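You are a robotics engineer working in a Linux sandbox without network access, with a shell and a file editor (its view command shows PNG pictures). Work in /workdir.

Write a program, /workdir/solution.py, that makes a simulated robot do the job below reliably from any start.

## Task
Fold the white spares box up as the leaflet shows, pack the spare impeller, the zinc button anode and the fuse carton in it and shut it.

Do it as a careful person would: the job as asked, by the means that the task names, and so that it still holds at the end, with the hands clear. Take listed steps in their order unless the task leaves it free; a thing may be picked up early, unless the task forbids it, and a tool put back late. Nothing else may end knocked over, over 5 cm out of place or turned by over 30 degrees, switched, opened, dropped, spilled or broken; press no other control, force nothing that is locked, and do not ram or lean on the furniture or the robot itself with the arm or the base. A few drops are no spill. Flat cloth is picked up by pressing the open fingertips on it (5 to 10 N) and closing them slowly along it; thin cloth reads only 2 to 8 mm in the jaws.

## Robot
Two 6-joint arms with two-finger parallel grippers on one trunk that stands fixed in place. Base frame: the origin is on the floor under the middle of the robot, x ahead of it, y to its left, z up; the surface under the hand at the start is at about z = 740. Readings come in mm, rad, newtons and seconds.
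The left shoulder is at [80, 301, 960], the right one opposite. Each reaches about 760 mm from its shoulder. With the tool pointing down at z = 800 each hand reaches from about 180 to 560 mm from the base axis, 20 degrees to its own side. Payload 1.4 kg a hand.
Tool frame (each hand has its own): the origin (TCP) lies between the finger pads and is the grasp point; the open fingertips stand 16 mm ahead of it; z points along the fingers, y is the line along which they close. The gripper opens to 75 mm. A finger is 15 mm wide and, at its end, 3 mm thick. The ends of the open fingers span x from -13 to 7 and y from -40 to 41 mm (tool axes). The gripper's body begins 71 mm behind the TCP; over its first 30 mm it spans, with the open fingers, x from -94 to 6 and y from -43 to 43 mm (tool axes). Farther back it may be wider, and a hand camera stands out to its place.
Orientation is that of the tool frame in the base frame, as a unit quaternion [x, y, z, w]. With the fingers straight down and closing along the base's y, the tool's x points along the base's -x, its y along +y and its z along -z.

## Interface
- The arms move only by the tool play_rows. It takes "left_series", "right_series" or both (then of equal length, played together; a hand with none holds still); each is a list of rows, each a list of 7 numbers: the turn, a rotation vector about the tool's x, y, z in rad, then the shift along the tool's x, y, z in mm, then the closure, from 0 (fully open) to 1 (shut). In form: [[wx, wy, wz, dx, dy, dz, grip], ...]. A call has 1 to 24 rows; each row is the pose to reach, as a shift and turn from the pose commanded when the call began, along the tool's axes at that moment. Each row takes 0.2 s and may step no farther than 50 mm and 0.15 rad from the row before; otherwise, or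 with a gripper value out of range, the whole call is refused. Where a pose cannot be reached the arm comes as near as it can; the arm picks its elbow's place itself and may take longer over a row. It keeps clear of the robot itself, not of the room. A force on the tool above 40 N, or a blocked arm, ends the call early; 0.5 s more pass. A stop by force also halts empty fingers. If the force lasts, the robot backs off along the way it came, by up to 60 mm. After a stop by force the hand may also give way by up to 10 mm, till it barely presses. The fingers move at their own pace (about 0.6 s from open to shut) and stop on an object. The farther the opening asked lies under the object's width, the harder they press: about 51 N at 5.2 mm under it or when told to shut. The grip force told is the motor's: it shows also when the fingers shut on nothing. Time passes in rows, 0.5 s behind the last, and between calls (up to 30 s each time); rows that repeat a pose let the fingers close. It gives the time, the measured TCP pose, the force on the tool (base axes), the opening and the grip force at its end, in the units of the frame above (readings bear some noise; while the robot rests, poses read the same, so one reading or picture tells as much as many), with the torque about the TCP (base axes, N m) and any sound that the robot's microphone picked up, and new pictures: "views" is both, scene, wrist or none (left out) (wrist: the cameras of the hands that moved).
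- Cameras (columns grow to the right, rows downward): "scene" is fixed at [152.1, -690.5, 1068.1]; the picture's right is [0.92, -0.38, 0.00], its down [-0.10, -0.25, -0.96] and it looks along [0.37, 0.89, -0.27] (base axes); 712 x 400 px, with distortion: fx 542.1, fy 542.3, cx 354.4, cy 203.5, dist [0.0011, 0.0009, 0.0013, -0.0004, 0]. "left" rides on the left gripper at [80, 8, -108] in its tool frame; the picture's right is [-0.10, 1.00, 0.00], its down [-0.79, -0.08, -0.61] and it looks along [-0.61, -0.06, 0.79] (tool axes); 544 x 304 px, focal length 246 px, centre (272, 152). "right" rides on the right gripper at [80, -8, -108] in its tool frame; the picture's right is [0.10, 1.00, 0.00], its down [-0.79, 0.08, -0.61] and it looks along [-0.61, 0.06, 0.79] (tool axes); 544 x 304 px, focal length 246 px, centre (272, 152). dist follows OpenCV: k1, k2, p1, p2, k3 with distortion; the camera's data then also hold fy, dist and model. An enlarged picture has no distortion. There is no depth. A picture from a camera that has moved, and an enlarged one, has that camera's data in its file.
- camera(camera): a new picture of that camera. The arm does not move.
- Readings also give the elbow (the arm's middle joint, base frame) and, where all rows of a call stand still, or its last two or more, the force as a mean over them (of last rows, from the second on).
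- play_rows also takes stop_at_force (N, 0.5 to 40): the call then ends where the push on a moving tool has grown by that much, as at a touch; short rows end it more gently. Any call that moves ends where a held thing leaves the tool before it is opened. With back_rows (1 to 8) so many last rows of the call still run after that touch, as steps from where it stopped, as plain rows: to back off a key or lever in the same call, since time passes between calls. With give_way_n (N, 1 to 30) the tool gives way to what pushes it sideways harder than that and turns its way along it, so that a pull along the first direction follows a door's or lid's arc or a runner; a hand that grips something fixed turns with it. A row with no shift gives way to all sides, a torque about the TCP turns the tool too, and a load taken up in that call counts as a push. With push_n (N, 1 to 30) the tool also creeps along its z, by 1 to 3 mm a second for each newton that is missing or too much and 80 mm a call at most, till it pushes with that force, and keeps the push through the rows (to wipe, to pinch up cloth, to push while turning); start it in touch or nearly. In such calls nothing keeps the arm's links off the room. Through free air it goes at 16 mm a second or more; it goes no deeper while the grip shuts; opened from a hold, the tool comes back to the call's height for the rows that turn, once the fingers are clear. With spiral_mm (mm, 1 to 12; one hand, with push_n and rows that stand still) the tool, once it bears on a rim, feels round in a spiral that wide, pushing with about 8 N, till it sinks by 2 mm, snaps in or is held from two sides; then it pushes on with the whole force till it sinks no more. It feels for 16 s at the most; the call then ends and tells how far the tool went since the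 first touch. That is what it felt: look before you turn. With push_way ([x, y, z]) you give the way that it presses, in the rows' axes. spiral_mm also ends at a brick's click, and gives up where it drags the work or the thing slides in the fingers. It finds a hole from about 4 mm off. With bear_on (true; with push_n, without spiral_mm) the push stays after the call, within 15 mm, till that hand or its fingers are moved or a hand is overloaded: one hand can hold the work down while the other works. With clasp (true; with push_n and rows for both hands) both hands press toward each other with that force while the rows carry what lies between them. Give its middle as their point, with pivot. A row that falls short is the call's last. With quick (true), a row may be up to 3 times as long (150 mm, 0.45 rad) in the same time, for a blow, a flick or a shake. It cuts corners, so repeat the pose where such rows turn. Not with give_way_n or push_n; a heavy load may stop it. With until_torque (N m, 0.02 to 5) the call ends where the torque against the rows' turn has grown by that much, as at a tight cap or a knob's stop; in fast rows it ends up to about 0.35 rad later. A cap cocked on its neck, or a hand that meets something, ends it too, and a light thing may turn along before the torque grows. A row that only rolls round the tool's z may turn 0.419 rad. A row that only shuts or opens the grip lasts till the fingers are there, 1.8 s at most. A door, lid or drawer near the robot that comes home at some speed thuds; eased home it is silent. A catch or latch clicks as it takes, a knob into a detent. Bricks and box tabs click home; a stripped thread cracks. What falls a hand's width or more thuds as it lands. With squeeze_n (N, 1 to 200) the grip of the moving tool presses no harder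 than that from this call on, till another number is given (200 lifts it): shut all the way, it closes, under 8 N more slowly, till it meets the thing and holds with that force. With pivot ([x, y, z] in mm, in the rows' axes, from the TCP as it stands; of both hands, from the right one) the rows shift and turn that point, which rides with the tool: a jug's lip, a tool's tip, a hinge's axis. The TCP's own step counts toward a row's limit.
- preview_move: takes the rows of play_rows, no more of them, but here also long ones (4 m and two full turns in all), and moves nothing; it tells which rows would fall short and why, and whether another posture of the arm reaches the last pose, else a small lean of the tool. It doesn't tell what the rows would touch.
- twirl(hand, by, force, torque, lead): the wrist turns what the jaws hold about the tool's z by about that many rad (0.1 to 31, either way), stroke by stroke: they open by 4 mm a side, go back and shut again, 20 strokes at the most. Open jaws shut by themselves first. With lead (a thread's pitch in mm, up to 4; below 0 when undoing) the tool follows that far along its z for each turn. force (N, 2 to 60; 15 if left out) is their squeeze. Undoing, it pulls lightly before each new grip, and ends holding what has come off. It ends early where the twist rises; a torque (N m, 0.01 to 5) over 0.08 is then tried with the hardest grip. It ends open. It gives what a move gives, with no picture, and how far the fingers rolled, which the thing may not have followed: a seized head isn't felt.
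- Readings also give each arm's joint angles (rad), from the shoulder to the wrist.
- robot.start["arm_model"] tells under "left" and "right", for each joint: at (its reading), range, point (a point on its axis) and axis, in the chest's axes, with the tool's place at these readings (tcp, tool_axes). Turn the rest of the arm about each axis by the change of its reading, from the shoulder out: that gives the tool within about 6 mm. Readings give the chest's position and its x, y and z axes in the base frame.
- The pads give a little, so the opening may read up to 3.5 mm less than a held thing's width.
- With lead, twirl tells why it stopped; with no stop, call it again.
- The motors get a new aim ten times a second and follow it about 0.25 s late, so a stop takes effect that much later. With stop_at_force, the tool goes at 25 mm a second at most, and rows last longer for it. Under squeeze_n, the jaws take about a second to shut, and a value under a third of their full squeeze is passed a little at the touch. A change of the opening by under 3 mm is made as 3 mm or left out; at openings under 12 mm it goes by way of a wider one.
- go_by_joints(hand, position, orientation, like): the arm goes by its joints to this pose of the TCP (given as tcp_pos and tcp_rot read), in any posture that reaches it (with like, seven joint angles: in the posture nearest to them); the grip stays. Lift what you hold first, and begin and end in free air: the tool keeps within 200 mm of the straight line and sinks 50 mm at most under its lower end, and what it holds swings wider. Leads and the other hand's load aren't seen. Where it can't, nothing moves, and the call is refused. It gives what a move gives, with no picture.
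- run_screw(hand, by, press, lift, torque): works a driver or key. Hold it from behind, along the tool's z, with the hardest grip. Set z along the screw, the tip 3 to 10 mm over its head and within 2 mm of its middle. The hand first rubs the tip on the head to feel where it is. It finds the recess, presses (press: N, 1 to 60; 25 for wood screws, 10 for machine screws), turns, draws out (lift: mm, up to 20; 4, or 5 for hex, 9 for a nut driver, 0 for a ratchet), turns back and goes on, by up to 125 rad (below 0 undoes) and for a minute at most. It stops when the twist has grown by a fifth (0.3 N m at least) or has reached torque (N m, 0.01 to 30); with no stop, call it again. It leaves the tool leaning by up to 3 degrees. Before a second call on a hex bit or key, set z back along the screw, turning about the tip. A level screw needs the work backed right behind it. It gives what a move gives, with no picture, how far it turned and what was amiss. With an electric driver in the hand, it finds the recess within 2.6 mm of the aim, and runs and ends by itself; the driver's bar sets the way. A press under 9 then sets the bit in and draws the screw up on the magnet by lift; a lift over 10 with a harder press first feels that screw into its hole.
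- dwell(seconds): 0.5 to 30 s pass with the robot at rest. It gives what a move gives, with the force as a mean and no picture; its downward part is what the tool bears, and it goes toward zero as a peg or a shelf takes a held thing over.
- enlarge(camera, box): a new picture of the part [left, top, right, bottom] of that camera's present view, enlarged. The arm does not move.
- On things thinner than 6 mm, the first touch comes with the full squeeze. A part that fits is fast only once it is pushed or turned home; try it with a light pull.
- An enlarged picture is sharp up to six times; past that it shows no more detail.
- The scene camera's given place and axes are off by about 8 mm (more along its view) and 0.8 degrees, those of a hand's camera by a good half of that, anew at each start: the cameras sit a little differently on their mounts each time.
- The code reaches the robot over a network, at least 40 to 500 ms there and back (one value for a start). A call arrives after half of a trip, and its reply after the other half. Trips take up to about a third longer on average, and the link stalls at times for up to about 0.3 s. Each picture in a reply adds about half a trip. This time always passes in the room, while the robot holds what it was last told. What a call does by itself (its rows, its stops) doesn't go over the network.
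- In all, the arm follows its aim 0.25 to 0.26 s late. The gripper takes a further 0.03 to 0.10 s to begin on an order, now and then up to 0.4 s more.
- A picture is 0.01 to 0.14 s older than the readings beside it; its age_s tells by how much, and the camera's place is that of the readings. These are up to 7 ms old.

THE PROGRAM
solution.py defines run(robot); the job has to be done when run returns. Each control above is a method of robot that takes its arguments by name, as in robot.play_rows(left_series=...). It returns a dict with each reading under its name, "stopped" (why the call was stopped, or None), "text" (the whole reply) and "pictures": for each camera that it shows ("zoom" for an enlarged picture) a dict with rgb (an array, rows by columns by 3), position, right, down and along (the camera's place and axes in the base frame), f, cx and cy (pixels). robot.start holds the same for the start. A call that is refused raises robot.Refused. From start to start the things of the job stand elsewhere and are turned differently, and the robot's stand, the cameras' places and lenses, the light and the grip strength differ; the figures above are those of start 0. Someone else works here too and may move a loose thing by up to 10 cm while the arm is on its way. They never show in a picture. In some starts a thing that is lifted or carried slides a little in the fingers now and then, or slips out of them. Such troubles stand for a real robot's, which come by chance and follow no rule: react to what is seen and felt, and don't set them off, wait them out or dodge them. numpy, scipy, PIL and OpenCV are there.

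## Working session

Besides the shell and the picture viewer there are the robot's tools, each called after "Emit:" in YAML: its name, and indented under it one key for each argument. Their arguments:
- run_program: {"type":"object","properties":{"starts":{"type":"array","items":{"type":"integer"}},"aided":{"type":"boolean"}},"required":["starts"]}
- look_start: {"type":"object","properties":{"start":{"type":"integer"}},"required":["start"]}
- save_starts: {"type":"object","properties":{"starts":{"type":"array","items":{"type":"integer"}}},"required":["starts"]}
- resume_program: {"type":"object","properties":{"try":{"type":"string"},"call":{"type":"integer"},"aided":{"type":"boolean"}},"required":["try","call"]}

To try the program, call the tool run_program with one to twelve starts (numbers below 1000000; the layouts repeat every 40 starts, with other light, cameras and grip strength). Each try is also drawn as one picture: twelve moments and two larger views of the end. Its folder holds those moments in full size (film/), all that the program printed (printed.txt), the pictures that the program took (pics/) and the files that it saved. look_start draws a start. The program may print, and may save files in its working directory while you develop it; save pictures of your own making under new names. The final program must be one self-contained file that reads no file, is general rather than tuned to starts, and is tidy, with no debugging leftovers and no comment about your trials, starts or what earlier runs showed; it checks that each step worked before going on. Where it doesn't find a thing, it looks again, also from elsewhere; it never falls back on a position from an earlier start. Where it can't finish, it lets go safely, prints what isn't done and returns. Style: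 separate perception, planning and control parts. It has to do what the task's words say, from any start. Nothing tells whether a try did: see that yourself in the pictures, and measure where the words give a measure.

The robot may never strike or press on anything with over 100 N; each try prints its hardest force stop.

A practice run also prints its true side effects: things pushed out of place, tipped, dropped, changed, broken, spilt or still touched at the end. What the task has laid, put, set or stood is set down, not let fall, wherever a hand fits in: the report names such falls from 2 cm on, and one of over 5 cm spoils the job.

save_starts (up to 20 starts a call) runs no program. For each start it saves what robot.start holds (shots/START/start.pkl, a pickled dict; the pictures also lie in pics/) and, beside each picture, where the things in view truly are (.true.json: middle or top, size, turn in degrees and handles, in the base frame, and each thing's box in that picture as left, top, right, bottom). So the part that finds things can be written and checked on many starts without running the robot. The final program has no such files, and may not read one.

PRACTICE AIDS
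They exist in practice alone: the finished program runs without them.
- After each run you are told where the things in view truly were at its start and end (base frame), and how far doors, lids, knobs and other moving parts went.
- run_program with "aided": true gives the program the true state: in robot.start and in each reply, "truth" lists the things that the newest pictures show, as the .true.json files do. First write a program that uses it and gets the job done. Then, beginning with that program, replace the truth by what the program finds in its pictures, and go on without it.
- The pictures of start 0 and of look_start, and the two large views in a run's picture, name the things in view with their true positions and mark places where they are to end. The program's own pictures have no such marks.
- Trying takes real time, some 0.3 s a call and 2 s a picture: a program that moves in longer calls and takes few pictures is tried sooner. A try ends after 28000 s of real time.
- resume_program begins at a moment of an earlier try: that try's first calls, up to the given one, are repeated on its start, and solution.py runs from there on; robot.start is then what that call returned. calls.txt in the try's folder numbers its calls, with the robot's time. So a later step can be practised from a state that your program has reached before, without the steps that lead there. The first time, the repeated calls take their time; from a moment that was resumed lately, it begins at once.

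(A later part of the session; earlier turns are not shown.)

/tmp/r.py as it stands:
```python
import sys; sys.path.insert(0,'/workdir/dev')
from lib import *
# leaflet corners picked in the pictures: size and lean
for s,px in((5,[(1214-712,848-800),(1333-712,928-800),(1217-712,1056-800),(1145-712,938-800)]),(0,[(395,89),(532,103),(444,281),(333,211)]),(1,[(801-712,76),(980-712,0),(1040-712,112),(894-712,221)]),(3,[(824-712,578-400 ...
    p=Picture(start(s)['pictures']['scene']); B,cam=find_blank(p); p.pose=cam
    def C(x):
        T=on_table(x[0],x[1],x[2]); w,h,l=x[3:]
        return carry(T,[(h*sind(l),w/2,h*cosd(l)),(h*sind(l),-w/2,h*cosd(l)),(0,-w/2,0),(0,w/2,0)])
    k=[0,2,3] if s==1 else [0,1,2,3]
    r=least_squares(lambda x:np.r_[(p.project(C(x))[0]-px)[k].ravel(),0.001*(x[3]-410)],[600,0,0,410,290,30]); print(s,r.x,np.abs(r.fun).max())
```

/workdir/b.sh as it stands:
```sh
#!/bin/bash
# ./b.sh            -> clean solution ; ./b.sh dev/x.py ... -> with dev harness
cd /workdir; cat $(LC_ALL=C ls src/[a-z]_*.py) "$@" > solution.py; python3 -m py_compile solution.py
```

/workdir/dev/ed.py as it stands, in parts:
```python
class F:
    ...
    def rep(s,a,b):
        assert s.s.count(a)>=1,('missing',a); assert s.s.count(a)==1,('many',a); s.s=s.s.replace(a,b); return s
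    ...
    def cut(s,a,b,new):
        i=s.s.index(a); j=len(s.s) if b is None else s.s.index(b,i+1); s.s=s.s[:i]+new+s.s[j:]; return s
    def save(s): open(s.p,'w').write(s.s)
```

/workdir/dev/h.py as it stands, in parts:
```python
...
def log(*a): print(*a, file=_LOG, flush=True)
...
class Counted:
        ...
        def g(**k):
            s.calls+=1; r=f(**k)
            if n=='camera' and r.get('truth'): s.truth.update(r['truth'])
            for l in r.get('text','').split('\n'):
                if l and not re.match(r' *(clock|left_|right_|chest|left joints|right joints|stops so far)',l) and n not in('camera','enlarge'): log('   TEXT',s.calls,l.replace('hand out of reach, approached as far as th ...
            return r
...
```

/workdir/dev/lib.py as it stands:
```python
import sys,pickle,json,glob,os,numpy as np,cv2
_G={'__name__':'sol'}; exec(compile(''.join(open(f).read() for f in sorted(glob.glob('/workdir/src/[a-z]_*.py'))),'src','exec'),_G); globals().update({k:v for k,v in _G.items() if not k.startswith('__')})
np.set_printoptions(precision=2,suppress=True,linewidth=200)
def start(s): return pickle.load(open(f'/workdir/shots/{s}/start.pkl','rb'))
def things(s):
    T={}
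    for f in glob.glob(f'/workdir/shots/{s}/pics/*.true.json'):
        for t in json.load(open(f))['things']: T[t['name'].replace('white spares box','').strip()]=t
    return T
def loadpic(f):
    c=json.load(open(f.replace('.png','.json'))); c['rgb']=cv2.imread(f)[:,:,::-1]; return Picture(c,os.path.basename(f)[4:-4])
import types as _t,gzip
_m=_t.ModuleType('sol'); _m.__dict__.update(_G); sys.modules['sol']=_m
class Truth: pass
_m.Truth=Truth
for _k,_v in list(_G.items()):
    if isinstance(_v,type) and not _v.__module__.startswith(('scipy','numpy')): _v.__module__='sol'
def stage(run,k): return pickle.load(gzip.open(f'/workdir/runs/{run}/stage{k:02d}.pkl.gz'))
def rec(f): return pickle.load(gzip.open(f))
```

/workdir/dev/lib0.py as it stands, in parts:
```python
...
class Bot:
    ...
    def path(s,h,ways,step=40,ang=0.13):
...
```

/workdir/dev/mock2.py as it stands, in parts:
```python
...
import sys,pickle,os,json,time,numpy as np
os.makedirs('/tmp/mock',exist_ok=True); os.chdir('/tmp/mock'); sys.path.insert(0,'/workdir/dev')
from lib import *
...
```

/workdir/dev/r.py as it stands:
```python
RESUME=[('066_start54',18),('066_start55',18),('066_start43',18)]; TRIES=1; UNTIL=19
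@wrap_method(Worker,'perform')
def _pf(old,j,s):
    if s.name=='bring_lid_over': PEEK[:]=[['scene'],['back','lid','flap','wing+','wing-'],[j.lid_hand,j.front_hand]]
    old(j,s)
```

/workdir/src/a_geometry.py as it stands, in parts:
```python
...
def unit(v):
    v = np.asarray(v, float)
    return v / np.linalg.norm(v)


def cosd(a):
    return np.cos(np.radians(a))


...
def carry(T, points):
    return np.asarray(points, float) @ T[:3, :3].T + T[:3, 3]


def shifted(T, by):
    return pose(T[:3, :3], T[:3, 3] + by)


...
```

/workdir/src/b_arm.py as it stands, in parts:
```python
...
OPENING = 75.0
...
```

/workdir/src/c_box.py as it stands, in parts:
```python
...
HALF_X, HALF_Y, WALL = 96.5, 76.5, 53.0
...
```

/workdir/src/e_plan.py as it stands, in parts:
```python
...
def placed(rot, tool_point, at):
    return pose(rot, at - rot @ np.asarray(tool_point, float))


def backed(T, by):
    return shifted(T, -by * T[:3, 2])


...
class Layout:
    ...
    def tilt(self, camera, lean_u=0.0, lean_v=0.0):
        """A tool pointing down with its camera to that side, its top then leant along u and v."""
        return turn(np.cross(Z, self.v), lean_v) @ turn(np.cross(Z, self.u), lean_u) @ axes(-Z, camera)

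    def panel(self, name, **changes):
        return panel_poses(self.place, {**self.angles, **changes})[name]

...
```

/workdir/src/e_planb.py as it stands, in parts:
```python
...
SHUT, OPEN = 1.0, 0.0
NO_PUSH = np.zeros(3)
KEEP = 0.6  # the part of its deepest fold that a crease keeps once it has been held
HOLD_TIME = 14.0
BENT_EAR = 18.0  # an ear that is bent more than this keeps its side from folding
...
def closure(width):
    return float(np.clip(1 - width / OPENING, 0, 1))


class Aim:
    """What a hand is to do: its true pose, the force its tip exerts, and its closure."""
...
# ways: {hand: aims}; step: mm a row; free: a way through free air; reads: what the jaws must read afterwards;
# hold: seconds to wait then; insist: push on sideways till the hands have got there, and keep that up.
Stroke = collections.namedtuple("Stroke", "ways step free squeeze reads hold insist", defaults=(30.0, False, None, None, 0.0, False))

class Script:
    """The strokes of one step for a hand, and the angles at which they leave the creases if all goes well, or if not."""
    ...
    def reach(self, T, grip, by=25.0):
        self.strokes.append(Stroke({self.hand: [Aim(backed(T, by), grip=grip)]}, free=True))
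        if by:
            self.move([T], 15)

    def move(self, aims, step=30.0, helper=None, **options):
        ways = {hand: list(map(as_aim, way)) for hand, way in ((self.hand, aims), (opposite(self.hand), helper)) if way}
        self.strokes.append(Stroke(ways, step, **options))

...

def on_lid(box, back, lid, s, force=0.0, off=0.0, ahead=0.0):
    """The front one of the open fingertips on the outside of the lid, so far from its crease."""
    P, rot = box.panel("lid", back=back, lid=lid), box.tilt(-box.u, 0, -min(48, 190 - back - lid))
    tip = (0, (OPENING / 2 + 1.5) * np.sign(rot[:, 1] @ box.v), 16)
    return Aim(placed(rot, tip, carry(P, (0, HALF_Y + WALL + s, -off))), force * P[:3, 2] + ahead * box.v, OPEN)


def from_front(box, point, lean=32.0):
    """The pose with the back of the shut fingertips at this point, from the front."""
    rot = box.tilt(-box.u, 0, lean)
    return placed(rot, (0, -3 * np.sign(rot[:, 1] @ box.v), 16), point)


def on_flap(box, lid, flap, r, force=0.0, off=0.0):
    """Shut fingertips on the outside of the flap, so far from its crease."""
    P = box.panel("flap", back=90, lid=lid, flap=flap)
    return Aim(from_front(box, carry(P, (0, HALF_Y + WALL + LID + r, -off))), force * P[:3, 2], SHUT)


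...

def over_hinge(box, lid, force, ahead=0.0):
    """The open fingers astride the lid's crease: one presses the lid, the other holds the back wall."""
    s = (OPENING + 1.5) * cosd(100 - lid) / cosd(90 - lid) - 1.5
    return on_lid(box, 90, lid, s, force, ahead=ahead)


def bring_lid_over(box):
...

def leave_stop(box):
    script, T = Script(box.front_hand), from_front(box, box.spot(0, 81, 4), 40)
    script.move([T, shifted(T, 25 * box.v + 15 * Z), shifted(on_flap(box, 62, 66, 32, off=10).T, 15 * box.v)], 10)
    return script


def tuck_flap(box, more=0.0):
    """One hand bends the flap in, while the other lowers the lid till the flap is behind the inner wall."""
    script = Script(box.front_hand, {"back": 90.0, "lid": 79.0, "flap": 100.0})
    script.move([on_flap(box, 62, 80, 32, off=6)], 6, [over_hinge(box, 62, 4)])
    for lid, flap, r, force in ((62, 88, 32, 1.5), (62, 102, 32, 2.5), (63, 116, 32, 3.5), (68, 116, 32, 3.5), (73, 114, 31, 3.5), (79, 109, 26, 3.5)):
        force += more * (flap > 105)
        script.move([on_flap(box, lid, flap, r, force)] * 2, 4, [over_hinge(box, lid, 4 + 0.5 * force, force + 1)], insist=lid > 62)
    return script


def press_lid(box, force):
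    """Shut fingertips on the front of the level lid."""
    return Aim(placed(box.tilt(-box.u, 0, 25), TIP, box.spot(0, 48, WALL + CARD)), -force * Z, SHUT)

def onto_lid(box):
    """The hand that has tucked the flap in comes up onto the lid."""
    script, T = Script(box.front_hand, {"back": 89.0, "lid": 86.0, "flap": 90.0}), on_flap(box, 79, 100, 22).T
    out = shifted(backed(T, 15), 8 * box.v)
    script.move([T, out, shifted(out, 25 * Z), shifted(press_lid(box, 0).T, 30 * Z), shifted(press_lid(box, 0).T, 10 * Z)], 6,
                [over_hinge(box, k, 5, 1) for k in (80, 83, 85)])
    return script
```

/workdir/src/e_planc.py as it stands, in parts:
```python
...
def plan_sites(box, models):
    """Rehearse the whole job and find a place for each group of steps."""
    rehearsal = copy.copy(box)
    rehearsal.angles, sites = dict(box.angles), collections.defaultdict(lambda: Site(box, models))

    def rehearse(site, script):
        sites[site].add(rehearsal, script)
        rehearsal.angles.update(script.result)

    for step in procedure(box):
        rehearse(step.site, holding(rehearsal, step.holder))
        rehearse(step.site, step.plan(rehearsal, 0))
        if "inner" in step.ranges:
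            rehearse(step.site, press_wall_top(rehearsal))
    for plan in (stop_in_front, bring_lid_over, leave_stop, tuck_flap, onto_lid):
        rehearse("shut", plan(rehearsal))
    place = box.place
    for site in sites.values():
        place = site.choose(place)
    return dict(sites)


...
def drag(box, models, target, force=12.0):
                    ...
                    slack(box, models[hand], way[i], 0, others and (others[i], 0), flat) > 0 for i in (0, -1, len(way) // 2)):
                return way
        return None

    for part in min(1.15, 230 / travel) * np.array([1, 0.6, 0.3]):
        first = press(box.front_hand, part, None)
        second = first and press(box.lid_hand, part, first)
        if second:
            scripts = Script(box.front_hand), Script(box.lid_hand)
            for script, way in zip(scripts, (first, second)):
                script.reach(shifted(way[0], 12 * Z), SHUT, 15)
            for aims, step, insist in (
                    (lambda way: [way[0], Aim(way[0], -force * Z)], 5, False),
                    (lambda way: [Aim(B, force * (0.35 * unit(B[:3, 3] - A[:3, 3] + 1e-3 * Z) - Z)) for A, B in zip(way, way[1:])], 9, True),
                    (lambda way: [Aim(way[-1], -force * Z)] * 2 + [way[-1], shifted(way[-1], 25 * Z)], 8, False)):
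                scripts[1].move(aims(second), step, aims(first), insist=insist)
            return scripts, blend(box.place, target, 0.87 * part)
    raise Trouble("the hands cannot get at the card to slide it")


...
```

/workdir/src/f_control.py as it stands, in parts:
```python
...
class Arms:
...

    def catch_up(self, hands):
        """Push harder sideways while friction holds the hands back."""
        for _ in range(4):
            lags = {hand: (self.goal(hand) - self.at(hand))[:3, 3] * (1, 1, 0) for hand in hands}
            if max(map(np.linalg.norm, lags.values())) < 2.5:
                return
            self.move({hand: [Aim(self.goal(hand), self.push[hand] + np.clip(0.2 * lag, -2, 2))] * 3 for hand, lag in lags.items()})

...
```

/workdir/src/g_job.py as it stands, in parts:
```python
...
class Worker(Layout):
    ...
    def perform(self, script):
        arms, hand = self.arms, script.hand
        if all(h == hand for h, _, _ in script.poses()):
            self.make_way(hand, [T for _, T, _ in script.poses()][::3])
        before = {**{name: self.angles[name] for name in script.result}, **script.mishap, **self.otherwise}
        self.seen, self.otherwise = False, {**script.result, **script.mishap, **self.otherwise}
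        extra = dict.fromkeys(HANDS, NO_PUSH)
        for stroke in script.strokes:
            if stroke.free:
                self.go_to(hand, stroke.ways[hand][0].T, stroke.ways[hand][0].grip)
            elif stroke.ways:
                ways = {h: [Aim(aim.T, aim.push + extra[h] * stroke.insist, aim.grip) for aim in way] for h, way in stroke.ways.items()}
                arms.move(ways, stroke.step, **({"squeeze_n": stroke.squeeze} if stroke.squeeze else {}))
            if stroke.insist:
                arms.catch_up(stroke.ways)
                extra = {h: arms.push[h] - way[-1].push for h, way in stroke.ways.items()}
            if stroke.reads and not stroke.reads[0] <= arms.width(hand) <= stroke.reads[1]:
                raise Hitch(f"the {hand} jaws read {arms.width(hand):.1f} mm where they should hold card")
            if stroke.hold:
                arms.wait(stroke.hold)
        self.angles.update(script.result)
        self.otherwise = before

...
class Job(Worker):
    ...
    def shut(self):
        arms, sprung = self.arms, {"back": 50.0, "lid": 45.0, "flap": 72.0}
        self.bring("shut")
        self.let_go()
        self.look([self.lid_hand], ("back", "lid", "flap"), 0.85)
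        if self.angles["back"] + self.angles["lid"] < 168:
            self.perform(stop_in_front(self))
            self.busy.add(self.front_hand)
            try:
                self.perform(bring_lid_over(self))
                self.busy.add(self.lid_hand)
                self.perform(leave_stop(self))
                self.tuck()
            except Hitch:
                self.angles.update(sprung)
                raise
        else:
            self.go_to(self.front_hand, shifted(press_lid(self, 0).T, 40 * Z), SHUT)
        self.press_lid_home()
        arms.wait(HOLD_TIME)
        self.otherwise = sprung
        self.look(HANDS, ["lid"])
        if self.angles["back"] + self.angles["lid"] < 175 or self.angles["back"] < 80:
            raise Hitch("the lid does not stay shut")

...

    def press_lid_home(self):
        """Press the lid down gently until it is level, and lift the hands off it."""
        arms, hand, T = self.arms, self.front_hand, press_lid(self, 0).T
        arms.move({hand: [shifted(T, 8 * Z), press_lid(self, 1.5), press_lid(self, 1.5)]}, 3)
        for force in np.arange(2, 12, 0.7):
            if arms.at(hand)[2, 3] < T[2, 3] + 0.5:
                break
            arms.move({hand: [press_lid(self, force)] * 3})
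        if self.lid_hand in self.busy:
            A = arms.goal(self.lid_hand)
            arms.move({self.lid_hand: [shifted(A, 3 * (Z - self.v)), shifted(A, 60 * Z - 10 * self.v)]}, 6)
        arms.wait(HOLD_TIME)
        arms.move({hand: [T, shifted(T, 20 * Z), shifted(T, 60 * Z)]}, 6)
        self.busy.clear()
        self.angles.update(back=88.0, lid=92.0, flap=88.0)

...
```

```bash
cd /workdir; cut -c1-230 runs/071_start55/log.txt | tr -s ' ' | sed 's/w+=[0-9.]* w-=[0-9.]*//; s/ g[0-9]*//g; s/r\[[^]]*\]//g' | head -42; ls runs/071_start55/pics | head -3
```

```text
resumed /workdir/runs/066_start55/stage18.pkl.gz
 sites tray (386,-60,1.6)=24 | lid (344,-0,0.0)=24 | wing- (454,-196,0.0)=24 | wing+ (428,-180,18.0)=24 | flap (428,-140,-6.0)=24 | shut (428,-140,0.0)=24
STAGE 19 shut the box call 479 clock 1420 12:17:06
 script hold_front 479-483 w8.7
 hold reads [1.4 0.1 7.8] -> [1.4 0.1 7.8] push [ 0. 0. -8.]
 look 489 l2 (431,-142,-0.9) mis 1.03 d0.7 [10s] err(0.7,-0.9,-0.3) 
 look 495 l2 (431,-141,-0.2) mis 0.87 d0.6 b=20 lid=14 flap=73 [4s] err(0.8,-0.5,0.1) b:20/20 lid:14/14 flap:73/72 w+:85/89
 script stop_in_front 495-501 w0.0
 peek 508 (430,-141,-0.3) b=19.7 lid=13.9 flap=71.9  l:d[ 0 -3 1]  f[0 0 0] w74.4 r:d[-1 -2 -2]  f[ 0 2 -7] w0.0
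 peek 511 (430,-141,-0.3) b=83.1 lid=31.2 flap=71.9  l:d[-1 -6 7]  f[ 1 -1 0] w74.4 r:d[-2 -2 -2]  f[ 0 2 -7] w0.0
 peek 513 (430,-141,-0.4) b=90.5 lid=40.2 flap=71.7  l:d[ -1 -10 13]  f[ 1 0 -2] w74.4 r:d[-2 -2 -2]  f[ 0 2 -7] w0.0
 peek 515 (432,-145,-0.2) b=90.5 lid=49.0 flap=71.7  l:d[ 0 -10 20]  f[ 0 -2 -6] w74.4 r:d[-2 -2 -2]  f[ 0 2 -7] w0.0
 script bring_lid_over 501-515 w74.4
 peek 517 (432,-145,-0.2) b=90.5 lid=49.1 flap=71.7  l:d[ 0 -11 21]  f[ 1 -2 -6] w74.4 r:d[0 0 1]  f[0 0 0] w0.0
 script leave_stop 515-517 w0.0
 peek 519 (432,-145,-0.2) b=90.5 lid=49.1 flap=71.7  l:d[ 0 -11 21]  f[ 1 -2 -6] w74.4 r:d[-1 0 -1]  f[ 0 1 -1] w0.0
 peek 521 (432,-145,-0.2) b=90.5 lid=49.3 flap=71.8  l:d[ -1 -12 21]  f[ 1 -5 -6] w74.4 r:d[-2 4 -2]  f[ 0 1 -1] w0.0
 peek 523 (432,-146,-0.2) b=90.5 lid=49.3 flap=79.2  l:d[ -1 -12 20]  f[ 1 -6 -7] w74.4 r:d[-3 1 -3]  f[ 0 3 -2] w0.0
 peek 525 (432,-146,-0.2) b=90.5 lid=49.2 flap=91.4  l:d[ 0 -12 21]  f[ 0 -6 -8] w74.4 r:d[-3 0 -6]  f[0 4 0] w0.0
 peek 527 (432,-146,-0.2) b=90.5 lid=49.3 flap=91.7  l:d[ 0 -11 20]  f[ 0 -5 -8] w74.4 r:d[-2 0 -6]  f[1 4 0] w0.0
 peek 529 (432,-146,-0.2) b=90.5 lid=49.5 flap=92.0  l:d[ 0 -11 20]  f[ 1 -3 -8] w74.7 r:d[-2 0 -7]  f[1 4 0] w0.0
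 peek 531 (432,-146,-0.2) b=90.4 lid=49.5 flap=92.1  l:d[ 0 -10 20]  f[ 1 -1 -8] w74.7 r:d[-1 0 -7]  f[1 4 0] w0.0
 peek 533 (432,-146,-0.1) b=88.5 lid=51.9 flap=92.4  l:d[ 1 -7 19]  f[ 1 0 -8] w74.7 r:d[-1 2 -8]  f[1 3 0] w0.0
 peek 535 (432,-146,-0.2) b=83.1 lid=62.6 flap=90.7  l:d[ 1 -1 15]  f[ 0 -1 -9] w75.0 r:d[ 2 2 -3]  f[1 2 1] w0.0
 peek 537 (432,-146,-0.2) b=83.2 lid=62.8 flap=91.0  l:d[ 1 0 15]  f[ 0 0 -9] w75.0 r:d[ 2 1 -4]  f[1 2 1] w0.0
 peek 539 (432,-146,-0.1) b=83.4 lid=63.3 flap=91.1  l:d[ 1 -1 15]  f[ 0 -1 -9] w74.7 r:d[ 1 1 -6]  f[0 1 2] w0.0
 peek 541 (432,-146,-0.2) b=84.3 lid=67.3 flap=93.8  l:d[ 1 -2 14]  f[ 0 1 -9] w74.7 r:d[ 1 2 -6]  f[0 1 2] w0.0
 peek 543 (432,-146,-0.1) b=85.0 lid=70.3 flap=90.6  l:d[ 2 -1 16]  f[ 0 0 -11] w74.7 r:d[ 1 1 -5]  f[0 2 1] w0.0
 script tuck_flap 517-543 w0.0
 peek 545 (432,-146,-0.1) b=90.5 lid=50.6 flap=72.3  l:d[ 0 -7 16]  f[ 1 -1 -3] w74.4 r:d[-1 1 0]  f[ 0 -1 1] w0.0
 peek 547 (432,-146,-0.1) b=90.5 lid=50.4 flap=73.4  l:d[-1 -9 18]  f[ 1 -3 -3] w74.4 r:d[-2 3 -3]  f[ 0 1 -1] w0.0
 peek 549 (432,-146,-0.1) b=90.5 lid=50.3 flap=82.5  l:d[ -1 -10 17]  f[ 1 -5 -4] w74.4 r:d[-3 0 -5]  f[ 0 3 -1] w0.0
 peek 551 (431,-159,0.2) b=90.5 lid=47.9 flap=119.4  l:d[ -1 -20 19]  f[ 0 -6 -6] w74.4 r:d[-4 6 -6]  f[0 3 2] w0.0
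 peek 553 (431,-159,0.1) b=90.2 lid=49.1 flap=120.0  l:d[ 0 -20 18]  f[ 0 -4 -6] w74.7 r:d[-3 6 -7]  f[1 2 2] w0.0
 peek 555 (431,-159,0.1) b=89.8 lid=49.8 flap=118.1  l:d[ 0 -19 17]  f[ 0 -2 -6] w74.7 r:d[-2 4 -7]  f[1 2 1] w0.0
 peek 557 (431,-160,0.1) b=87.0 lid=53.1 flap=113.5  l:d[ 0 -17 17]  f[ 0 0 -6] w74.7 r:d[-1 2 -7]  f[1 1 1] w0.0
 peek 559 (431,-159,0.4) b=81.9 lid=58.9 flap=105.9  l:d[ 1 -11 15]  f[ 0 0 -7] w75.0 r:d[-1 1 -7]  f[2 1 1] w0.0
 peek 561 (432,-159,0.3) b=82.9 lid=61.7 flap=104.9  l:d[ 0 -9 14]  f[ 0 0 -7] w75.0 r:d[ 0 -1 -4]  f[2 2 1] w0.0
 peek 563 (432,-159,0.4) b=83.1 lid=62.5 flap=104.7  l:d[ 2 -5 12]  f[ 0 1 -7] w75.0 r:d[ 1 -2 -6]  f[2 2 1] w0.0
 peek 565 (432,-159,0.4) b=83.1 lid=62.5 flap=104.6  l:d[ 2 -4 11]  f[ 0 2 -8] w75.0 r:d[ 1 -2 -6]  f[2 2 1] w0.0
 peek 567 (432,-159,0.6) b=83.1 lid=62.7 flap=104.7  l:d[ 1 -1 9]  f[-1 2 -8] w75.0 r:d[ 1 -2 -6]  f[1 2 1] w0.0
 peek 569 (432,-158,0.5) b=83.8 lid=64.9 flap=107.4  l:d[ 0 10 7]  f[-1 1 -9] w74.7 r:d[ 1 1 -3]  f[2 2 1] w0.0
540_right.json
540_right.png
548_left.json
```

```bash
cd /workdir; cat > /tmp/e.py <<'E'
import sys; sys.path.insert(0,'/workdir/dev')
from ed import F
f=F('src/e_planb.py')
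f.cut('def on_lid(box','def from_front','''def on_lid(box, back, lid, s, force=0.0, ahead=0.0, off=0.0, width=OPENING):
    """The front one of the fingertips on the outside of the lid, so far from its crease."""
    P, rot = box.panel("lid", back=back, lid=lid), box.tilt(-box.u, 0, -min(48, 190 - back - lid))
    tip = (0, (width / 2 + 1.5) * np.sign(rot[:, 1] @ box.v), 16)
    return Aim(placed(rot, tip, carry(P, (0, HALF_Y + WALL + s, -off))), force * P[:3, 2] + ahead * box.v, closure(width))


''')
f.cut('def over_hinge(box','def leave_stop','''def crease_lid(box):
    """Shut fingertips bring the lid over and keep it there for a while, so that it stands upright afterwards."""
    def pushing(back, lid, force=0.0, off=0.0):
        return on_lid(box, back, lid, 122, force, off=off, width=0)

    script, begin = Script(box.lid_hand, {"back": 50.0, "lid": 36.0}), np.array([box.angles["back"], box.angles["lid"]])
    upright = np.array([90, max(begin[1] + 4, 20)])
    script.reach(pushing(*begin, off=14).T, SHUT)
    script.move([pushing(*k) for k in np.linspace((*begin, 0), (*upright, 1.5), 6)[1:]], 10)
    script.move([pushing(*k) for k in np.linspace((*upright, 1.5), (90, 68, 2.5), 6)[1:]], 8, hold=HOLD_TIME)
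    script.move([pushing(*k) for k in ((88, 52, 1), (70, 44), (50, 36), (50, 36, 0, 16))] + [backed(on_lid(box, 50, 36, 62, off=16).T, 25)], 12)
    return script


def over_hinge(box, lid, force, ahead=0.0):
    """The open fingers astride the lid's crease: one presses the lid, the other holds the back wall; ahead is their push together."""
    s = (OPENING + 1.5) * cosd(100 - lid) / cosd(90 - lid) - 1.5
    return on_lid(box, 90, lid, s, force, max(0.0, ahead - force * cosd(lid)))


def straddle_lid(box):
    script, begin = Script(box.lid_hand, {"back": 90.0, "lid": 62.0}), (box.angles["back"], box.angles["lid"])
    script.reach(on_lid(box, *begin, 62, off=16).T, OPEN)
    script.move([on_lid(box, *k) for k in np.linspace((*begin, 62, 0, 0), (90, 52, 62, 1.5, 1), 6)], 6)
    script.move([over_hinge(box, 57, 1.8, 2), over_hinge(box, 62, 2.2, 2)], 5)
    return script


''')
f.cut('def tuck_flap(box','def press_lid','''def tuck_flap(box, more=0.0):
    """One hand bends the flap in, while the other lowers the lid till the flap is behind the inner wall."""
    script = Script(box.front_hand, {"back": 90.0, "lid": 79.0, "flap": 100.0})
    script.move([on_flap(box, 62, 76, 30, off=6)], 6, [over_hinge(box, 62, 2.2, 2)], insist=ALL_WAYS)
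    for lid, flap, r, on_the_flap, on_the_lid, insist in (
            (62, 88, 30, 1.5, 1.5, None), (62, 102, 30, 2.5, 2.1, None), (62, 116, 30, 3.3, 3.6, ALL_WAYS), (67, 116, 30, 3.3, 4.2, ALL_WAYS),
            (73, 114, 30, 3.3, 4.8, None), (79, 109, 26, 3.3, 5.2, None)):
        force = on_the_flap + more * (flap > 105)
        script.move([on_flap(box, lid, flap, r, force)] * 2, 4, [over_hinge(box, lid, on_the_lid, max(2, force))], insist=insist)
    return script


''')
f.rep('defaults=(30.0, False, None, None, 0.0, False))','defaults=(30.0, False, None, None, 0.0, None))')
f.rep("insist: push on sideways till the hands have got there, and keep that up.","insist: push on along these axes till the hands have got there, and keep that up.")
f.rep('NO_PUSH = np.zeros(3)\n','NO_PUSH = np.zeros(3)\nSIDEWAYS, ALL_WAYS = (1, 1, 0), (1, 1, 1)\n')
f.rep("[over_hinge(box, k, 5, 1) for k in (80, 83, 85)])","[over_hinge(box, k, 5, 2) for k in (80, 83, 85)])")
f.save()
f=F('src/e_planc.py')
f.rep('(stop_in_front, bring_lid_over, leave_stop,','(stop_in_front, crease_lid, straddle_lid, leave_stop,')
f.cut('            scripts = Script(box.front_hand), Script(box.lid_hand)','            return scripts, blend','''            scripts = Script(box.front_hand), Script(box.lid_hand), Script(box.lid_hand)
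            for script, way in zip(scripts, (first, second)):
                script.reach(shifted(way[0], 12 * Z), SHUT, 15)
            for script, aims, step, insist in (
                    (scripts[1], lambda way: [way[0], Aim(way[0], -force * Z)], 5, None),
                    (scripts[1], lambda way: [Aim(B, force * (0.35 * unit(B[:3, 3] - A[:3, 3] + 1e-3 * Z) - Z)) for A, B in zip(way, way[1:])], 9, SIDEWAYS),
                    (scripts[2], lambda way: [Aim(way[-1], -force * Z)] * 2 + [way[-1], shifted(way[-1], 25 * Z)], 8, None)):
                script.move(aims(second), step, aims(first), insist=insist)
''')
f.save()
f=F('src/f_control.py')
f.rep('''    def catch_up(self, hands):
        """Push harder sideways while friction holds the hands back."""''','''    def catch_up(self, hands, along):
        """Push harder along these axes while the work holds the hands back."""''')
f.rep('[:3, 3] * (1, 1, 0) for hand in hands}','[:3, 3] * along for hand in hands}')
f.save()
f=F('src/g_job.py')
f.rep('extra[h] * stroke.insist','extra[h]').rep('arms.catch_up(stroke.ways)','arms.catch_up(stroke.ways, stroke.insist)')
f.rep('''                self.perform(bring_lid_over(self))
''','''                if self.angles["back"] + self.angles["lid"] < 80:
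                    self.perform(crease_lid(self))
                self.perform(straddle_lid(self))
''')
f.save()
E
python3 /tmp/e.py; sed -i "s/bring_lid_over/crease_lid/; s/'wing+','wing-'//" dev/r.py; ./b.sh dev/h.py dev/r.py; cat > dev/sl.sh <<'E'
#!/bin/bash
cut -c1-230 runs/$1*/log.txt | tr -s ' ' | sed 's/ g[0-9]*//g; s/r\[[^]]*\]//g; s/ w[0-9.]*\( \|$\)/ /g; s/\[ /[/g' | tr -s ' ' | sed -n "${2:-4},${3:-60}p"
E
chmod +x dev/sl.sh
```

```text
(no output)
```

Emit:
resume_program:
  try: "066_start55"
  call: 479
  aided: true

```text
start 55: the program ran to its end; ended at 1636 s after 83 calls; force stops 0; side effects: none; picture: runs/072_start55/film.png
truly, at the start (base frame, mm): white spares box middle [313.0, 9.0, 741.0], turned -2.0 degrees; spare impeller middle [251.0, 411.0, 751.0], turned 81.0 degrees; white spares box inside top [313.0, 11.0, 743.0], turned -2.0 degrees; zinc button anode middle [447.0, 291.0, 750.0], turned 150.0 degrees; fuse carton middle [347.0, -368.0, 750.0], turned 78.0 degrees; white spares box lid flap middle [324.0, 304.0, 741.0], turned to 0.0 degrees (shut 90.0, open 0.0); white spares box lid middle [321.0, 210.0, 741.0], turned to 0.0 degrees (shut 90.0, open 0.0); white spares box front wall middle [309.0, -94.0, 741.0], turned to -0.0 degrees (shut 90.0, open 0.0); white spares box wall top middle [308.0, -124.0, 741.0], turned to -0.0 degrees (shut 90.0, open 0.0); white spares box right lid wing middle [433.0, 209.0, 741.0], turned to 0.0 degrees (shut 90.0, open 0.0); white spares box left front ear middle [186.0, -88.0, 741.0], turned to -0.0 degrees (shut 90.0, open 0.0); white spares box inner wall middle [307.0, -153.0, 741.0], turned to -0.0 degrees (shut 90.0, open 0.0); white spares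 box left side middle [190.0, 14.0, 741.0], turned to 0.0 degrees (shut 90.0, open 0.0); white spares box left lid wing middle [209.0, 218.0, 741.0], turned to 0.0 degrees (shut 90.0, open 0.0); white spares box back wall middle [317.0, 112.0, 741.0], turned to -0.0 degrees (shut 90.0, open 0.0); white spares box right front ear middle [432.0, -98.0, 741.0], turned to -0.0 degrees (shut 90.0, open 0.0)
truly, at the end (base frame, mm): white spares box middle [404.0, -124.0, 741.0], turned -5.0 degrees; white spares box right lid wing middle [496.0, -129.0, 775.0], turned to 89.1 degrees (shut 90.0, open 0.0); white spares box right side middle [500.0, -134.0, 768.0], turned to 89.4 degrees (shut 90.0, open 0.0); white spares box lid middle [404.0, -117.0, 795.0], turned to 92.1 degrees (shut 90.0, open 0.0); white spares box wall top middle [397.0, -198.0, 795.0], turned to 88.5 degrees (shut 90.0, open 0.0); white spares box lid flap middle [398.0, -189.0, 773.0], turned to 87.6 degrees (shut 90.0, open 0.0); white spares box inner wall middle [397.0, -194.0, 769.0], turned to 90.8 degrees (shut 90.0, open 0.0); white spares box front wall middle [396.0, -201.0, 768.0], turned to 89.5 degrees (shut 90.0, open 0.0); white spares box back wall middle [411.0, -47.0, 768.0], turned to 87.6 degrees (shut 90.0, open 0.0); box leaflet middle [678.0, -46.0, 873.0], turned -84.0 degrees; white spares box left lid wing middle [312.0, -112.0, 775.0], turned to 89.3 degrees (shut 90.0, open 0.0); white spares box left side middle [307.0, -115.0, 768.0], turned to 89.4 degrees (shut 90.0, open 0.0)
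truly, parts that move: white spares box lid flap turns from 90 (shut) to 0 (open) degrees: 0 at the start, 0 to 108.5 on the way, 87.6 at the end; white spares box lid turns from 90 (shut) to 0 (open) degrees: 0 at the start, 0 to 92.1 on the way, 92.1 at the end; white spares box front wall turns from 90 (shut) to 0 (open) degrees: -0 at the start, -0 to 89.9 on the way, 89.5 at the end; white spares box wall top turns from 90 (shut) to 0 (open) degrees: -0 at the start, -0 to 89.5 on the way, 88.5 at the end; white spares box right lid wing turns from 90 (shut) to 0 (open) degrees: 0 at the start, 0 to 89.2 on the way, 89.1 at the end; white spares box left front ear turns from 90 (shut) to 0 (open) degrees: -0 at the start, -0 to 89.6 on the way, 89.6 at the end; white spares box inner wall turns from 90 (shut) to 0 (open) degrees: -0 at the start, -0 to 91.1 on the way, 90.8 at the end; white spares box left side turns from 90 (shut) to 0 (open) degrees: 0 at the start, 0 to 89.4 on the way, 89.4 at the end
ALL DONE 562
```

```bash
cd /workdir; dev/sl.sh 072 8 45
```

```text
 script stop_in_front 495-500 
 peek 507 (401,-123,-5.6) b=19.9 lid=14.1 flap=71.9 l:d[-4 -1 -2] f[0 0 0] r:d[1 -3 -1] f[0 2 -7] 
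 peek 510 (401,-123,-5.6) b=82.4 lid=31.5 flap=71.9 l:d[-2 -2 -1] f[0 -1 0] r:d[1 -3 -1] f[0 2 -7] 
 peek 512 (401,-123,-5.6) b=90.5 lid=70.4 flap=71.8 l:d[-3 -1 -5] f[0 0 -1] r:d[1 -2 -1] f[0 2 -7] 
 peek 516 (401,-123,-5.6) b=49.9 lid=40.9 flap=71.8 l:d[-4 -1 -2] f[0 1 1] r:d[1 -2 -2] f[0 2 -7] 
 script crease_lid 500-516 
 peek 520 (401,-123,-5.5) b=49.9 lid=40.9 flap=71.8 l:d[1 -2 1] f[0 0 -1] r:d[1 -2 -2] f[0 2 -7] 
 peek 522 (401,-123,-5.5) b=88.3 lid=53.8 flap=71.8 l:d[0 -2 4] f[0 -2 -1] r:d[1 -2 -2] f[0 2 -7] 
 peek 524 (401,-123,-5.6) b=90.5 lid=62.8 flap=71.8 l:d[0 -2 0] f[0 -2 -2] r:d[1 -2 -2] f[0 2 -7] 
 script straddle_lid 516-524 
 peek 526 (401,-123,-5.6) b=90.5 lid=62.9 flap=71.8 l:d[-1 -2 0] f[0 -2 -2] r:d[3 1 4] f[0 0 -1] 
 script leave_stop 524-526 
 peek 528 (401,-123,-5.6) b=90.5 lid=62.9 flap=71.8 l:d[-1 -2 0] f[0 -2 -2] r:d[1 1 3] f[0 1 -2] 
 peek 530 (401,-123,-5.6) b=90.4 lid=63.8 flap=71.8 l:d[-1 -2 -1] f[0 -1 -2] r:d[0 0 -2] f[0 1 -2] 
 peek 532 (401,-123,-5.5) b=90.2 lid=63.5 flap=80.7 l:d[0 -2 0] f[0 -1 -1] r:d[0 -1 0] f[0 3 -3] 
 peek 534 (401,-123,-5.6) b=89.4 lid=64.6 flap=96.5 l:d[0 -2 0] f[0 -2 -2] r:d[0 0 0] f[0 3 -2] 
 peek 536 (401,-123,-5.5) b=86.5 lid=69.7 flap=105.2 l:d[-1 0 -2] f[0 -2 -3] r:d[-2 0 0] f[0 4 -2] 
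 peek 538 (401,-123,-5.4) b=86.2 lid=70.2 flap=105.2 l:d[0 -1 -2] f[0 -2 -2] r:d[-1 0 0] f[0 4 -2] 
 peek 540 (401,-123,-5.6) b=85.6 lid=73.9 flap=105.4 l:d[1 1 0] f[-1 -3 -4] r:d[0 1 2] f[1 3 -2] 
 peek 542 (401,-123,-5.6) b=86.2 lid=78.4 flap=106.3 l:d[0 1 0] f[0 -3 -5] r:d[1 2 3] f[1 3 -1] 
 peek 544 (401,-123,-5.5) b=89.2 lid=80.9 flap=108.5 l:d[-1 -1 -1] f[0 -2 -5] r:d[0 3 1] f[1 2 1] 
 script tuck_flap 526-544 
 peek 546 (401,-123,-5.5) b=90.4 lid=90.7 flap=89.6 l:d[0 -2 -6] f[-1 -1 -4] r:d[1 1 2] f[0 1 -2] 
 script onto_lid 544-546 
 peek 548 (401,-123,-5.5) b=90.4 lid=90.8 flap=89.5 l:d[0 -2 -7] f[-1 -1 -3] r:d[0 -2 -2] f[0 1 -2] 
 peek 550 (401,-123,-5.5) b=90.2 lid=91.0 flap=89.2 l:d[-1 0 3] f[0 1 2] r:d[0 -2 -2] f[0 1 -2] 
 peek 553 (401,-123,-5.4) b=87.6 lid=92.1 flap=87.6 l:d[-1 0 4] f[0 0 1] r:d[4 -2 4] f[0 0 -1] 
 look 562 l2 (401,-125,-5.1) mis 1.02 d0.6 lid=92 [7s] err(0.7,-1.5,0.3) lid:92/92 bE-:85/89
 saved 19 562
 PRINT ALL DONE 562
ALL DONE f=90 top=90 in=90 b=88 lid=92 flap=86 s+=90 fE+=90 bE+=86 w+=87 s-=90 fE-=90 bE-=85 w-=90 TRUE f=90 top=88 in=91 b=88 lid=92 flap=88 s+=89 fE+=90 bE+=89 w+=89 s-=89 fE-=90 bE-=89 w-=89
```

```bash
cd /workdir; echo "TRIES=4" > dev/r.py; ./b.sh dev/h.py dev/r.py
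```

```text
(no output)
```

Emit:
run_program:
  starts: [81,87,88,108,109,83,89,96,97,101,102,116]
  aided: true

```text
start 81: the program ran to its end; ended at 1553 s after 528 calls; force stops 1, the hardest at 40 N; side effects: none; picture: runs/073_start81/film.png
truly, at the start (base frame, mm): white spares box middle [437.0, 131.0, 741.0], turned 159.0 degrees; spare impeller middle [671.0, 283.0, 751.0], turned 45.0 degrees; white spares box inside top [436.0, 129.0, 743.0], turned 159.0 degrees; zinc button anode middle [447.0, 436.0, 750.0], turned 92.0 degrees; fuse carton middle [308.0, -288.0, 750.0], turned -90.0 degrees; white spares box right front ear middle [358.0, 270.0, 741.0], turned to -0.0 degrees (shut 90.0, open 0.0); white spares box right side middle [322.0, 174.0, 741.0], turned to 0.0 degrees (shut 90.0, open 0.0); white spares box right lid wing middle [260.0, -21.0, 741.0], turned to 0.0 degrees (shut 90.0, open 0.0); white spares box lid middle [366.0, -57.0, 741.0], turned to 0.0 degrees (shut 90.0, open 0.0); white spares box front wall middle [473.0, 228.0, 741.0], turned to -0.0 degrees (shut 90.0, open 0.0); white spares box lid flap middle [333.0, -145.0, 741.0], turned to 0.0 degrees (shut 90.0, open 0.0); white spares box right back ear middle [286.0, 78.0, 741.0], turned to 0.0 degrees (shut 90.0, open 0.0); white spares box wall top middle [484.0, 256.0, 741.0], turned to -0.0 degrees (shut 90.0, open 0.0); white spares box inner wall middle [494.0, 283.0, 741.0], turned to -0.0 degrees (shut 90.0, open 0.0); white spares box back wall middle [401.0, 34.0, 741.0], turned to -0.0 degrees (shut 90.0, open 0.0); white spares box left lid wing middle [470.0, -100.0, 741.0], turned to 0.0 degrees (shut 90.0, open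 0.0)
truly, at the end (base frame, mm): white spares box middle [407.0, 119.0, 741.0], turned -174.0 degrees; white spares box wall top middle [399.0, 193.0, 795.0], turned to 88.5 degrees (shut 90.0, open 0.0); white spares box front wall middle [398.0, 196.0, 768.0], turned to 89.5 degrees (shut 90.0, open 0.0); white spares box lid flap middle [399.0, 184.0, 775.0], turned to 88.1 degrees (shut 90.0, open 0.0)
truly, parts that move: white spares box right front ear turns from 90 (shut) to 0 (open) degrees: -0 at the start, -29.8 to 145.8 on the way, 89.6 at the end; white spares box right side turns from 90 (shut) to 0 (open) degrees: 0 at the start, 0 to 147 on the way, 89.4 at the end; white spares box right lid wing turns from 90 (shut) to 0 (open) degrees: 0 at the start, 0 to 151 on the way, 89.8 at the end; white spares box lid turns from 90 (shut) to 0 (open) degrees: 0 at the start, -0.6 to 91.5 on the way, 91.5 at the end; white spares box front wall turns from 90 (shut) to 0 (open) degrees: -0 at the start, -0.1 to 90.5 on the way, 89.5 at the end; white spares box lid flap turns from 90 (shut) to 0 (open) degrees: 0 at the start, -18.5 to 122.4 on the way, 88.1 at the end; white spares box right back ear turns from 90 (shut) to 0 (open) degrees: 0 at the start, -28.4 to 146.1 on the way, 89.4 at the end; white spares box wall top turns from 90 (shut) to 0 (open) degrees: -0 at the start, -0 to 98.2 on the way, 88.5 at the end
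ALL DONE 527

start 87: the program ran to its end; ended at 1594 s after 531 calls; force stops 0; side effects: none; picture: runs/073_start87/film.png
truly, at the start (base frame, mm): white spares box middle [331.0, 147.0, 741.0], turned 172.0 degrees; spare impeller middle [236.0, 454.0, 751.0], turned -159.0 degrees; white spares box inside top [330.0, 145.0, 743.0], turned 172.0 degrees; zinc button anode middle [420.0, 381.0, 750.0], turned -71.0 degrees; fuse carton middle [283.0, -278.0, 750.0], turned -17.0 degrees; white spares box back wall middle [316.0, 44.0, 741.0], turned to -0.0 degrees (shut 90.0, open 0.0); white spares box right back ear middle [195.0, 62.0, 741.0], turned to 0.0 degrees (shut 90.0, open 0.0); white spares box lid middle [303.0, -53.0, 741.0], turned to 0.0 degrees (shut 90.0, open 0.0); white spares box right lid wing middle [191.0, -40.0, 741.0], turned to 0.0 degrees (shut 90.0, open 0.0); white spares box inner wall middle [353.0, 308.0, 741.0], turned to -0.0 degrees (shut 90.0, open 0.0); white spares box right side middle [209.0, 164.0, 741.0], turned to 0.0 degrees (shut 90.0, open 0.0); white spares box wall top middle [349.0, 279.0, 741.0], turned to -0.0 degrees (shut 90.0, open 0.0); white spares box right front ear middle [223.0, 265.0, 741.0], turned to -0.0 degrees (shut 90.0, open 0.0); white spares box front wall middle [345.0, 249.0, 741.0], turned to -0.0 degrees (shut 90.0, open 0.0); white spares box left back ear middle [438.0, 28.0, 741.0], turned to 0.0 degrees (shut 90.0, open 0.0); white spares box left lid wing middle [414.0, -71.0, 741.0], turned to 0.0 degrees (shut 90.0, open 0.0)
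truly, at the end (base frame, mm): white spares box wall top middle [358.0, 231.0, 795.0], turned to 89.1 degrees (shut 90.0, open 0.0); white spares box front wall middle [357.0, 235.0, 768.0], turned to 89.5 degrees (shut 90.0, open 0.0); white spares box lid flap middle [359.0, 223.0, 776.0], turned to 88.6 degrees (shut 90.0, open 0.0); white spares box inner wall middle [358.0, 228.0, 769.0], turned to 90.1 degrees (shut 90.0, open 0.0); white spares box right lid wing middle [274.0, 146.0, 776.0], turned to 88.9 degrees (shut 90.0, open 0.0); white spares box right side middle [269.0, 149.0, 768.0], turned to 89.3 degrees (shut 90.0, open 0.0); white spares box lid middle [366.0, 151.0, 796.0], turned to 90.9 degrees (shut 90.0, open 0.0)
truly, parts that move: white spares box back wall turns from 90 (shut) to 0 (open) degrees: -0 at the start, -0.7 to 90.5 on the way, 87.5 at the end; white spares box right back ear turns from 90 (shut) to 0 (open) degrees: 0 at the start, -33.8 to 145.3 on the way, 89.4 at the end; white spares box lid turns from 90 (shut) to 0 (open) degrees: 0 at the start, -4.1 to 90.9 on the way, 90.9 at the end; white spares box right lid wing turns from 90 (shut) to 0 (open) degrees: 0 at the start, 0 to 149.2 on the way, 88.9 at the end; white spares box inner wall turns from 90 (shut) to 0 (open) degrees: -0 at the start, -0 to 107.8 on the way, 90.1 at the end; white spares box right side turns from 90 (shut) to 0 (open) degrees: 0 at the start, 0 to 148.2 on the way, 89.3 at the end; white spares box wall top turns from 90 (shut) to 0 (open) degrees: -0 at the start, -0 to 98.2 on the way, 89.1 at the end; white spares box right front ear turns from 90 (shut) to 0 (open) degrees: -0 at the start, -34.8 to 146.1 on the way, 89.6 at the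 end
ALL DONE 530

start 88: the program ran to its end; ended at 1620 s after 552 calls; force stops 1, the hardest at 40 N; side effects: none; picture: runs/073_start88/film.png
truly, at the start (base frame, mm): white spares box middle [462.0, -68.0, 741.0], turned 49.0 degrees; spare impeller middle [495.0, 400.0, 751.0], turned 98.0 degrees; white spares box inside top [460.0, -67.0, 743.0], turned 49.0 degrees; zinc button anode middle [499.0, 273.0, 750.0], turned -99.0 degrees; fuse carton middle [568.0, -474.0, 750.0], turned 176.0 degrees; white spares box lid middle [309.0, 64.0, 741.0], turned to -0.0 degrees (shut 90.0, open 0.0); white spares box lid flap middle [239.0, 125.0, 741.0], turned to 0.0 degrees (shut 90.0, open 0.0); white spares box right lid wing middle [380.0, 151.0, 741.0], turned to 0.0 degrees (shut 90.0, open 0.0); white spares box back wall middle [383.0, -1.0, 741.0], turned to 0.0 degrees (shut 90.0, open 0.0); white spares box right back ear middle [465.0, 92.0, 741.0], turned to 0.0 degrees (shut 90.0, open 0.0); white spares box left lid wing middle [233.0, -19.0, 741.0], turned to 0.0 degrees (shut 90.0, open 0.0); white spares box left back ear middle [304.0, -94.0, 741.0], turned to 0.0 degrees (shut 90.0, open 0.0); white spares box right side middle [542.0, 25.0, 741.0], turned to 0.0 degrees (shut 90.0, open 0.0); white spares box left side middle [381.0, -161.0, 741.0], turned to 0.0 degrees (shut 90.0, open 0.0); white spares box left front ear middle [459.0, -228.0, 741.0], turned to -0.0 degrees (shut 90.0, open 0.0); white spares box front wall middle [540.0, -136.0, 741.0], turned to -0.0 degrees (shut 90.0, open 0.0)
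truly, at the end (base frame, mm): white spares box wall top middle [388.0, -195.0, 795.0], turned to 89.4 degrees (shut 90.0, open 0.0); white spares box front wall middle [388.0, -199.0, 768.0], turned to 89.5 degrees (shut 90.0, open 0.0); white spares box inner wall middle [388.0, -192.0, 768.0], turned to 89.8 degrees (shut 90.0, open 0.0); white spares box lid flap middle [389.0, -187.0, 774.0], turned to 87.9 degrees (shut 90.0, open 0.0)
truly, parts that move: white spares box lid turns from 90 (shut) to 0 (open) degrees: -0 at the start, -0.5 to 91.8 on the way, 91.8 at the end; white spares box lid flap turns from 90 (shut) to 0 (open) degrees: 0 at the start, -16.5 to 122.9 on the way, 87.9 at the end; white spares box right lid wing turns from 90 (shut) to 0 (open) degrees: 0 at the start, -0.1 to 149.5 on the way, 88.8 at the end; white spares box back wall turns from 90 (shut) to 0 (open) degrees: 0 at the start, -0.9 to 90.5 on the way, 87.5 at the end; white spares box right back ear turns from 90 (shut) to 0 (open) degrees: 0 at the start, -23.2 to 145.9 on the way, 89.4 at the end; white spares box left lid wing turns from 90 (shut) to 0 (open) degrees: 0 at the start, 0 to 149.7 on the way, 88.8 at the end; white spares box left back ear turns from 90 (shut) to 0 (open) degrees: 0 at the start, -33.9 to 146.1 on the way, 89.4 at the end; white spares box right side turns from 90 (shut) to 0 (open) degrees: 0 at the start, 0 to 144.6 on the way, 89.4 at the end
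A try failed, as stopped in row 10 (left hand): the held thing left the tool; the commanded pose is now the measured one
ALL DONE 550

start 108: the program ran to its end; ended at 1579 s after 562 calls; force stops 0; side effects: none; picture: runs/073_start108/film.png
truly, at the start (base frame, mm): white spares box middle [290.0, 12.0, 741.0], turned -158.0 degrees; spare impeller middle [341.0, 291.0, 751.0], turned -137.0 degrees; white spares box inside top [291.0, 10.0, 743.0], turned -158.0 degrees; zinc button anode middle [251.0, 301.0, 750.0], turned 129.0 degrees; fuse carton middle [307.0, -373.0, 750.0], turned 71.0 degrees; white spares box right back ear middle [215.0, -130.0, 741.0], turned to 0.0 degrees (shut 90.0, open 0.0); white spares box inner wall middle [229.0, 162.0, 741.0], turned to -0.0 degrees (shut 90.0, open 0.0); white spares box wall top middle [240.0, 135.0, 741.0], turned to -0.0 degrees (shut 90.0, open 0.0); white spares box back wall middle [329.0, -84.0, 741.0], turned to -0.0 degrees (shut 90.0, open 0.0); white spares box front wall middle [251.0, 107.0, 741.0], turned to -0.0 degrees (shut 90.0, open 0.0); white spares box left front ear middle [365.0, 153.0, 741.0], turned to -0.0 degrees (shut 90.0, open 0.0); white spares box right side middle [176.0, -35.0, 741.0], turned to 0.0 degrees (shut 90.0, open 0.0); white spares box right lid wing middle [264.0, -220.0, 741.0], turned to 0.0 degrees (shut 90.0, open 0.0); white spares box lid middle [367.0, -174.0, 741.0], turned to 0.0 degrees (shut 90.0, open 0.0); white spares box left side middle [404.0, 59.0, 741.0], turned to 0.0 degrees (shut 90.0, open 0.0); white spares box left back ear middle [443.0, -36.0, 741.0], turned to 0.0 degrees (shut 90.0, open 0.0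)
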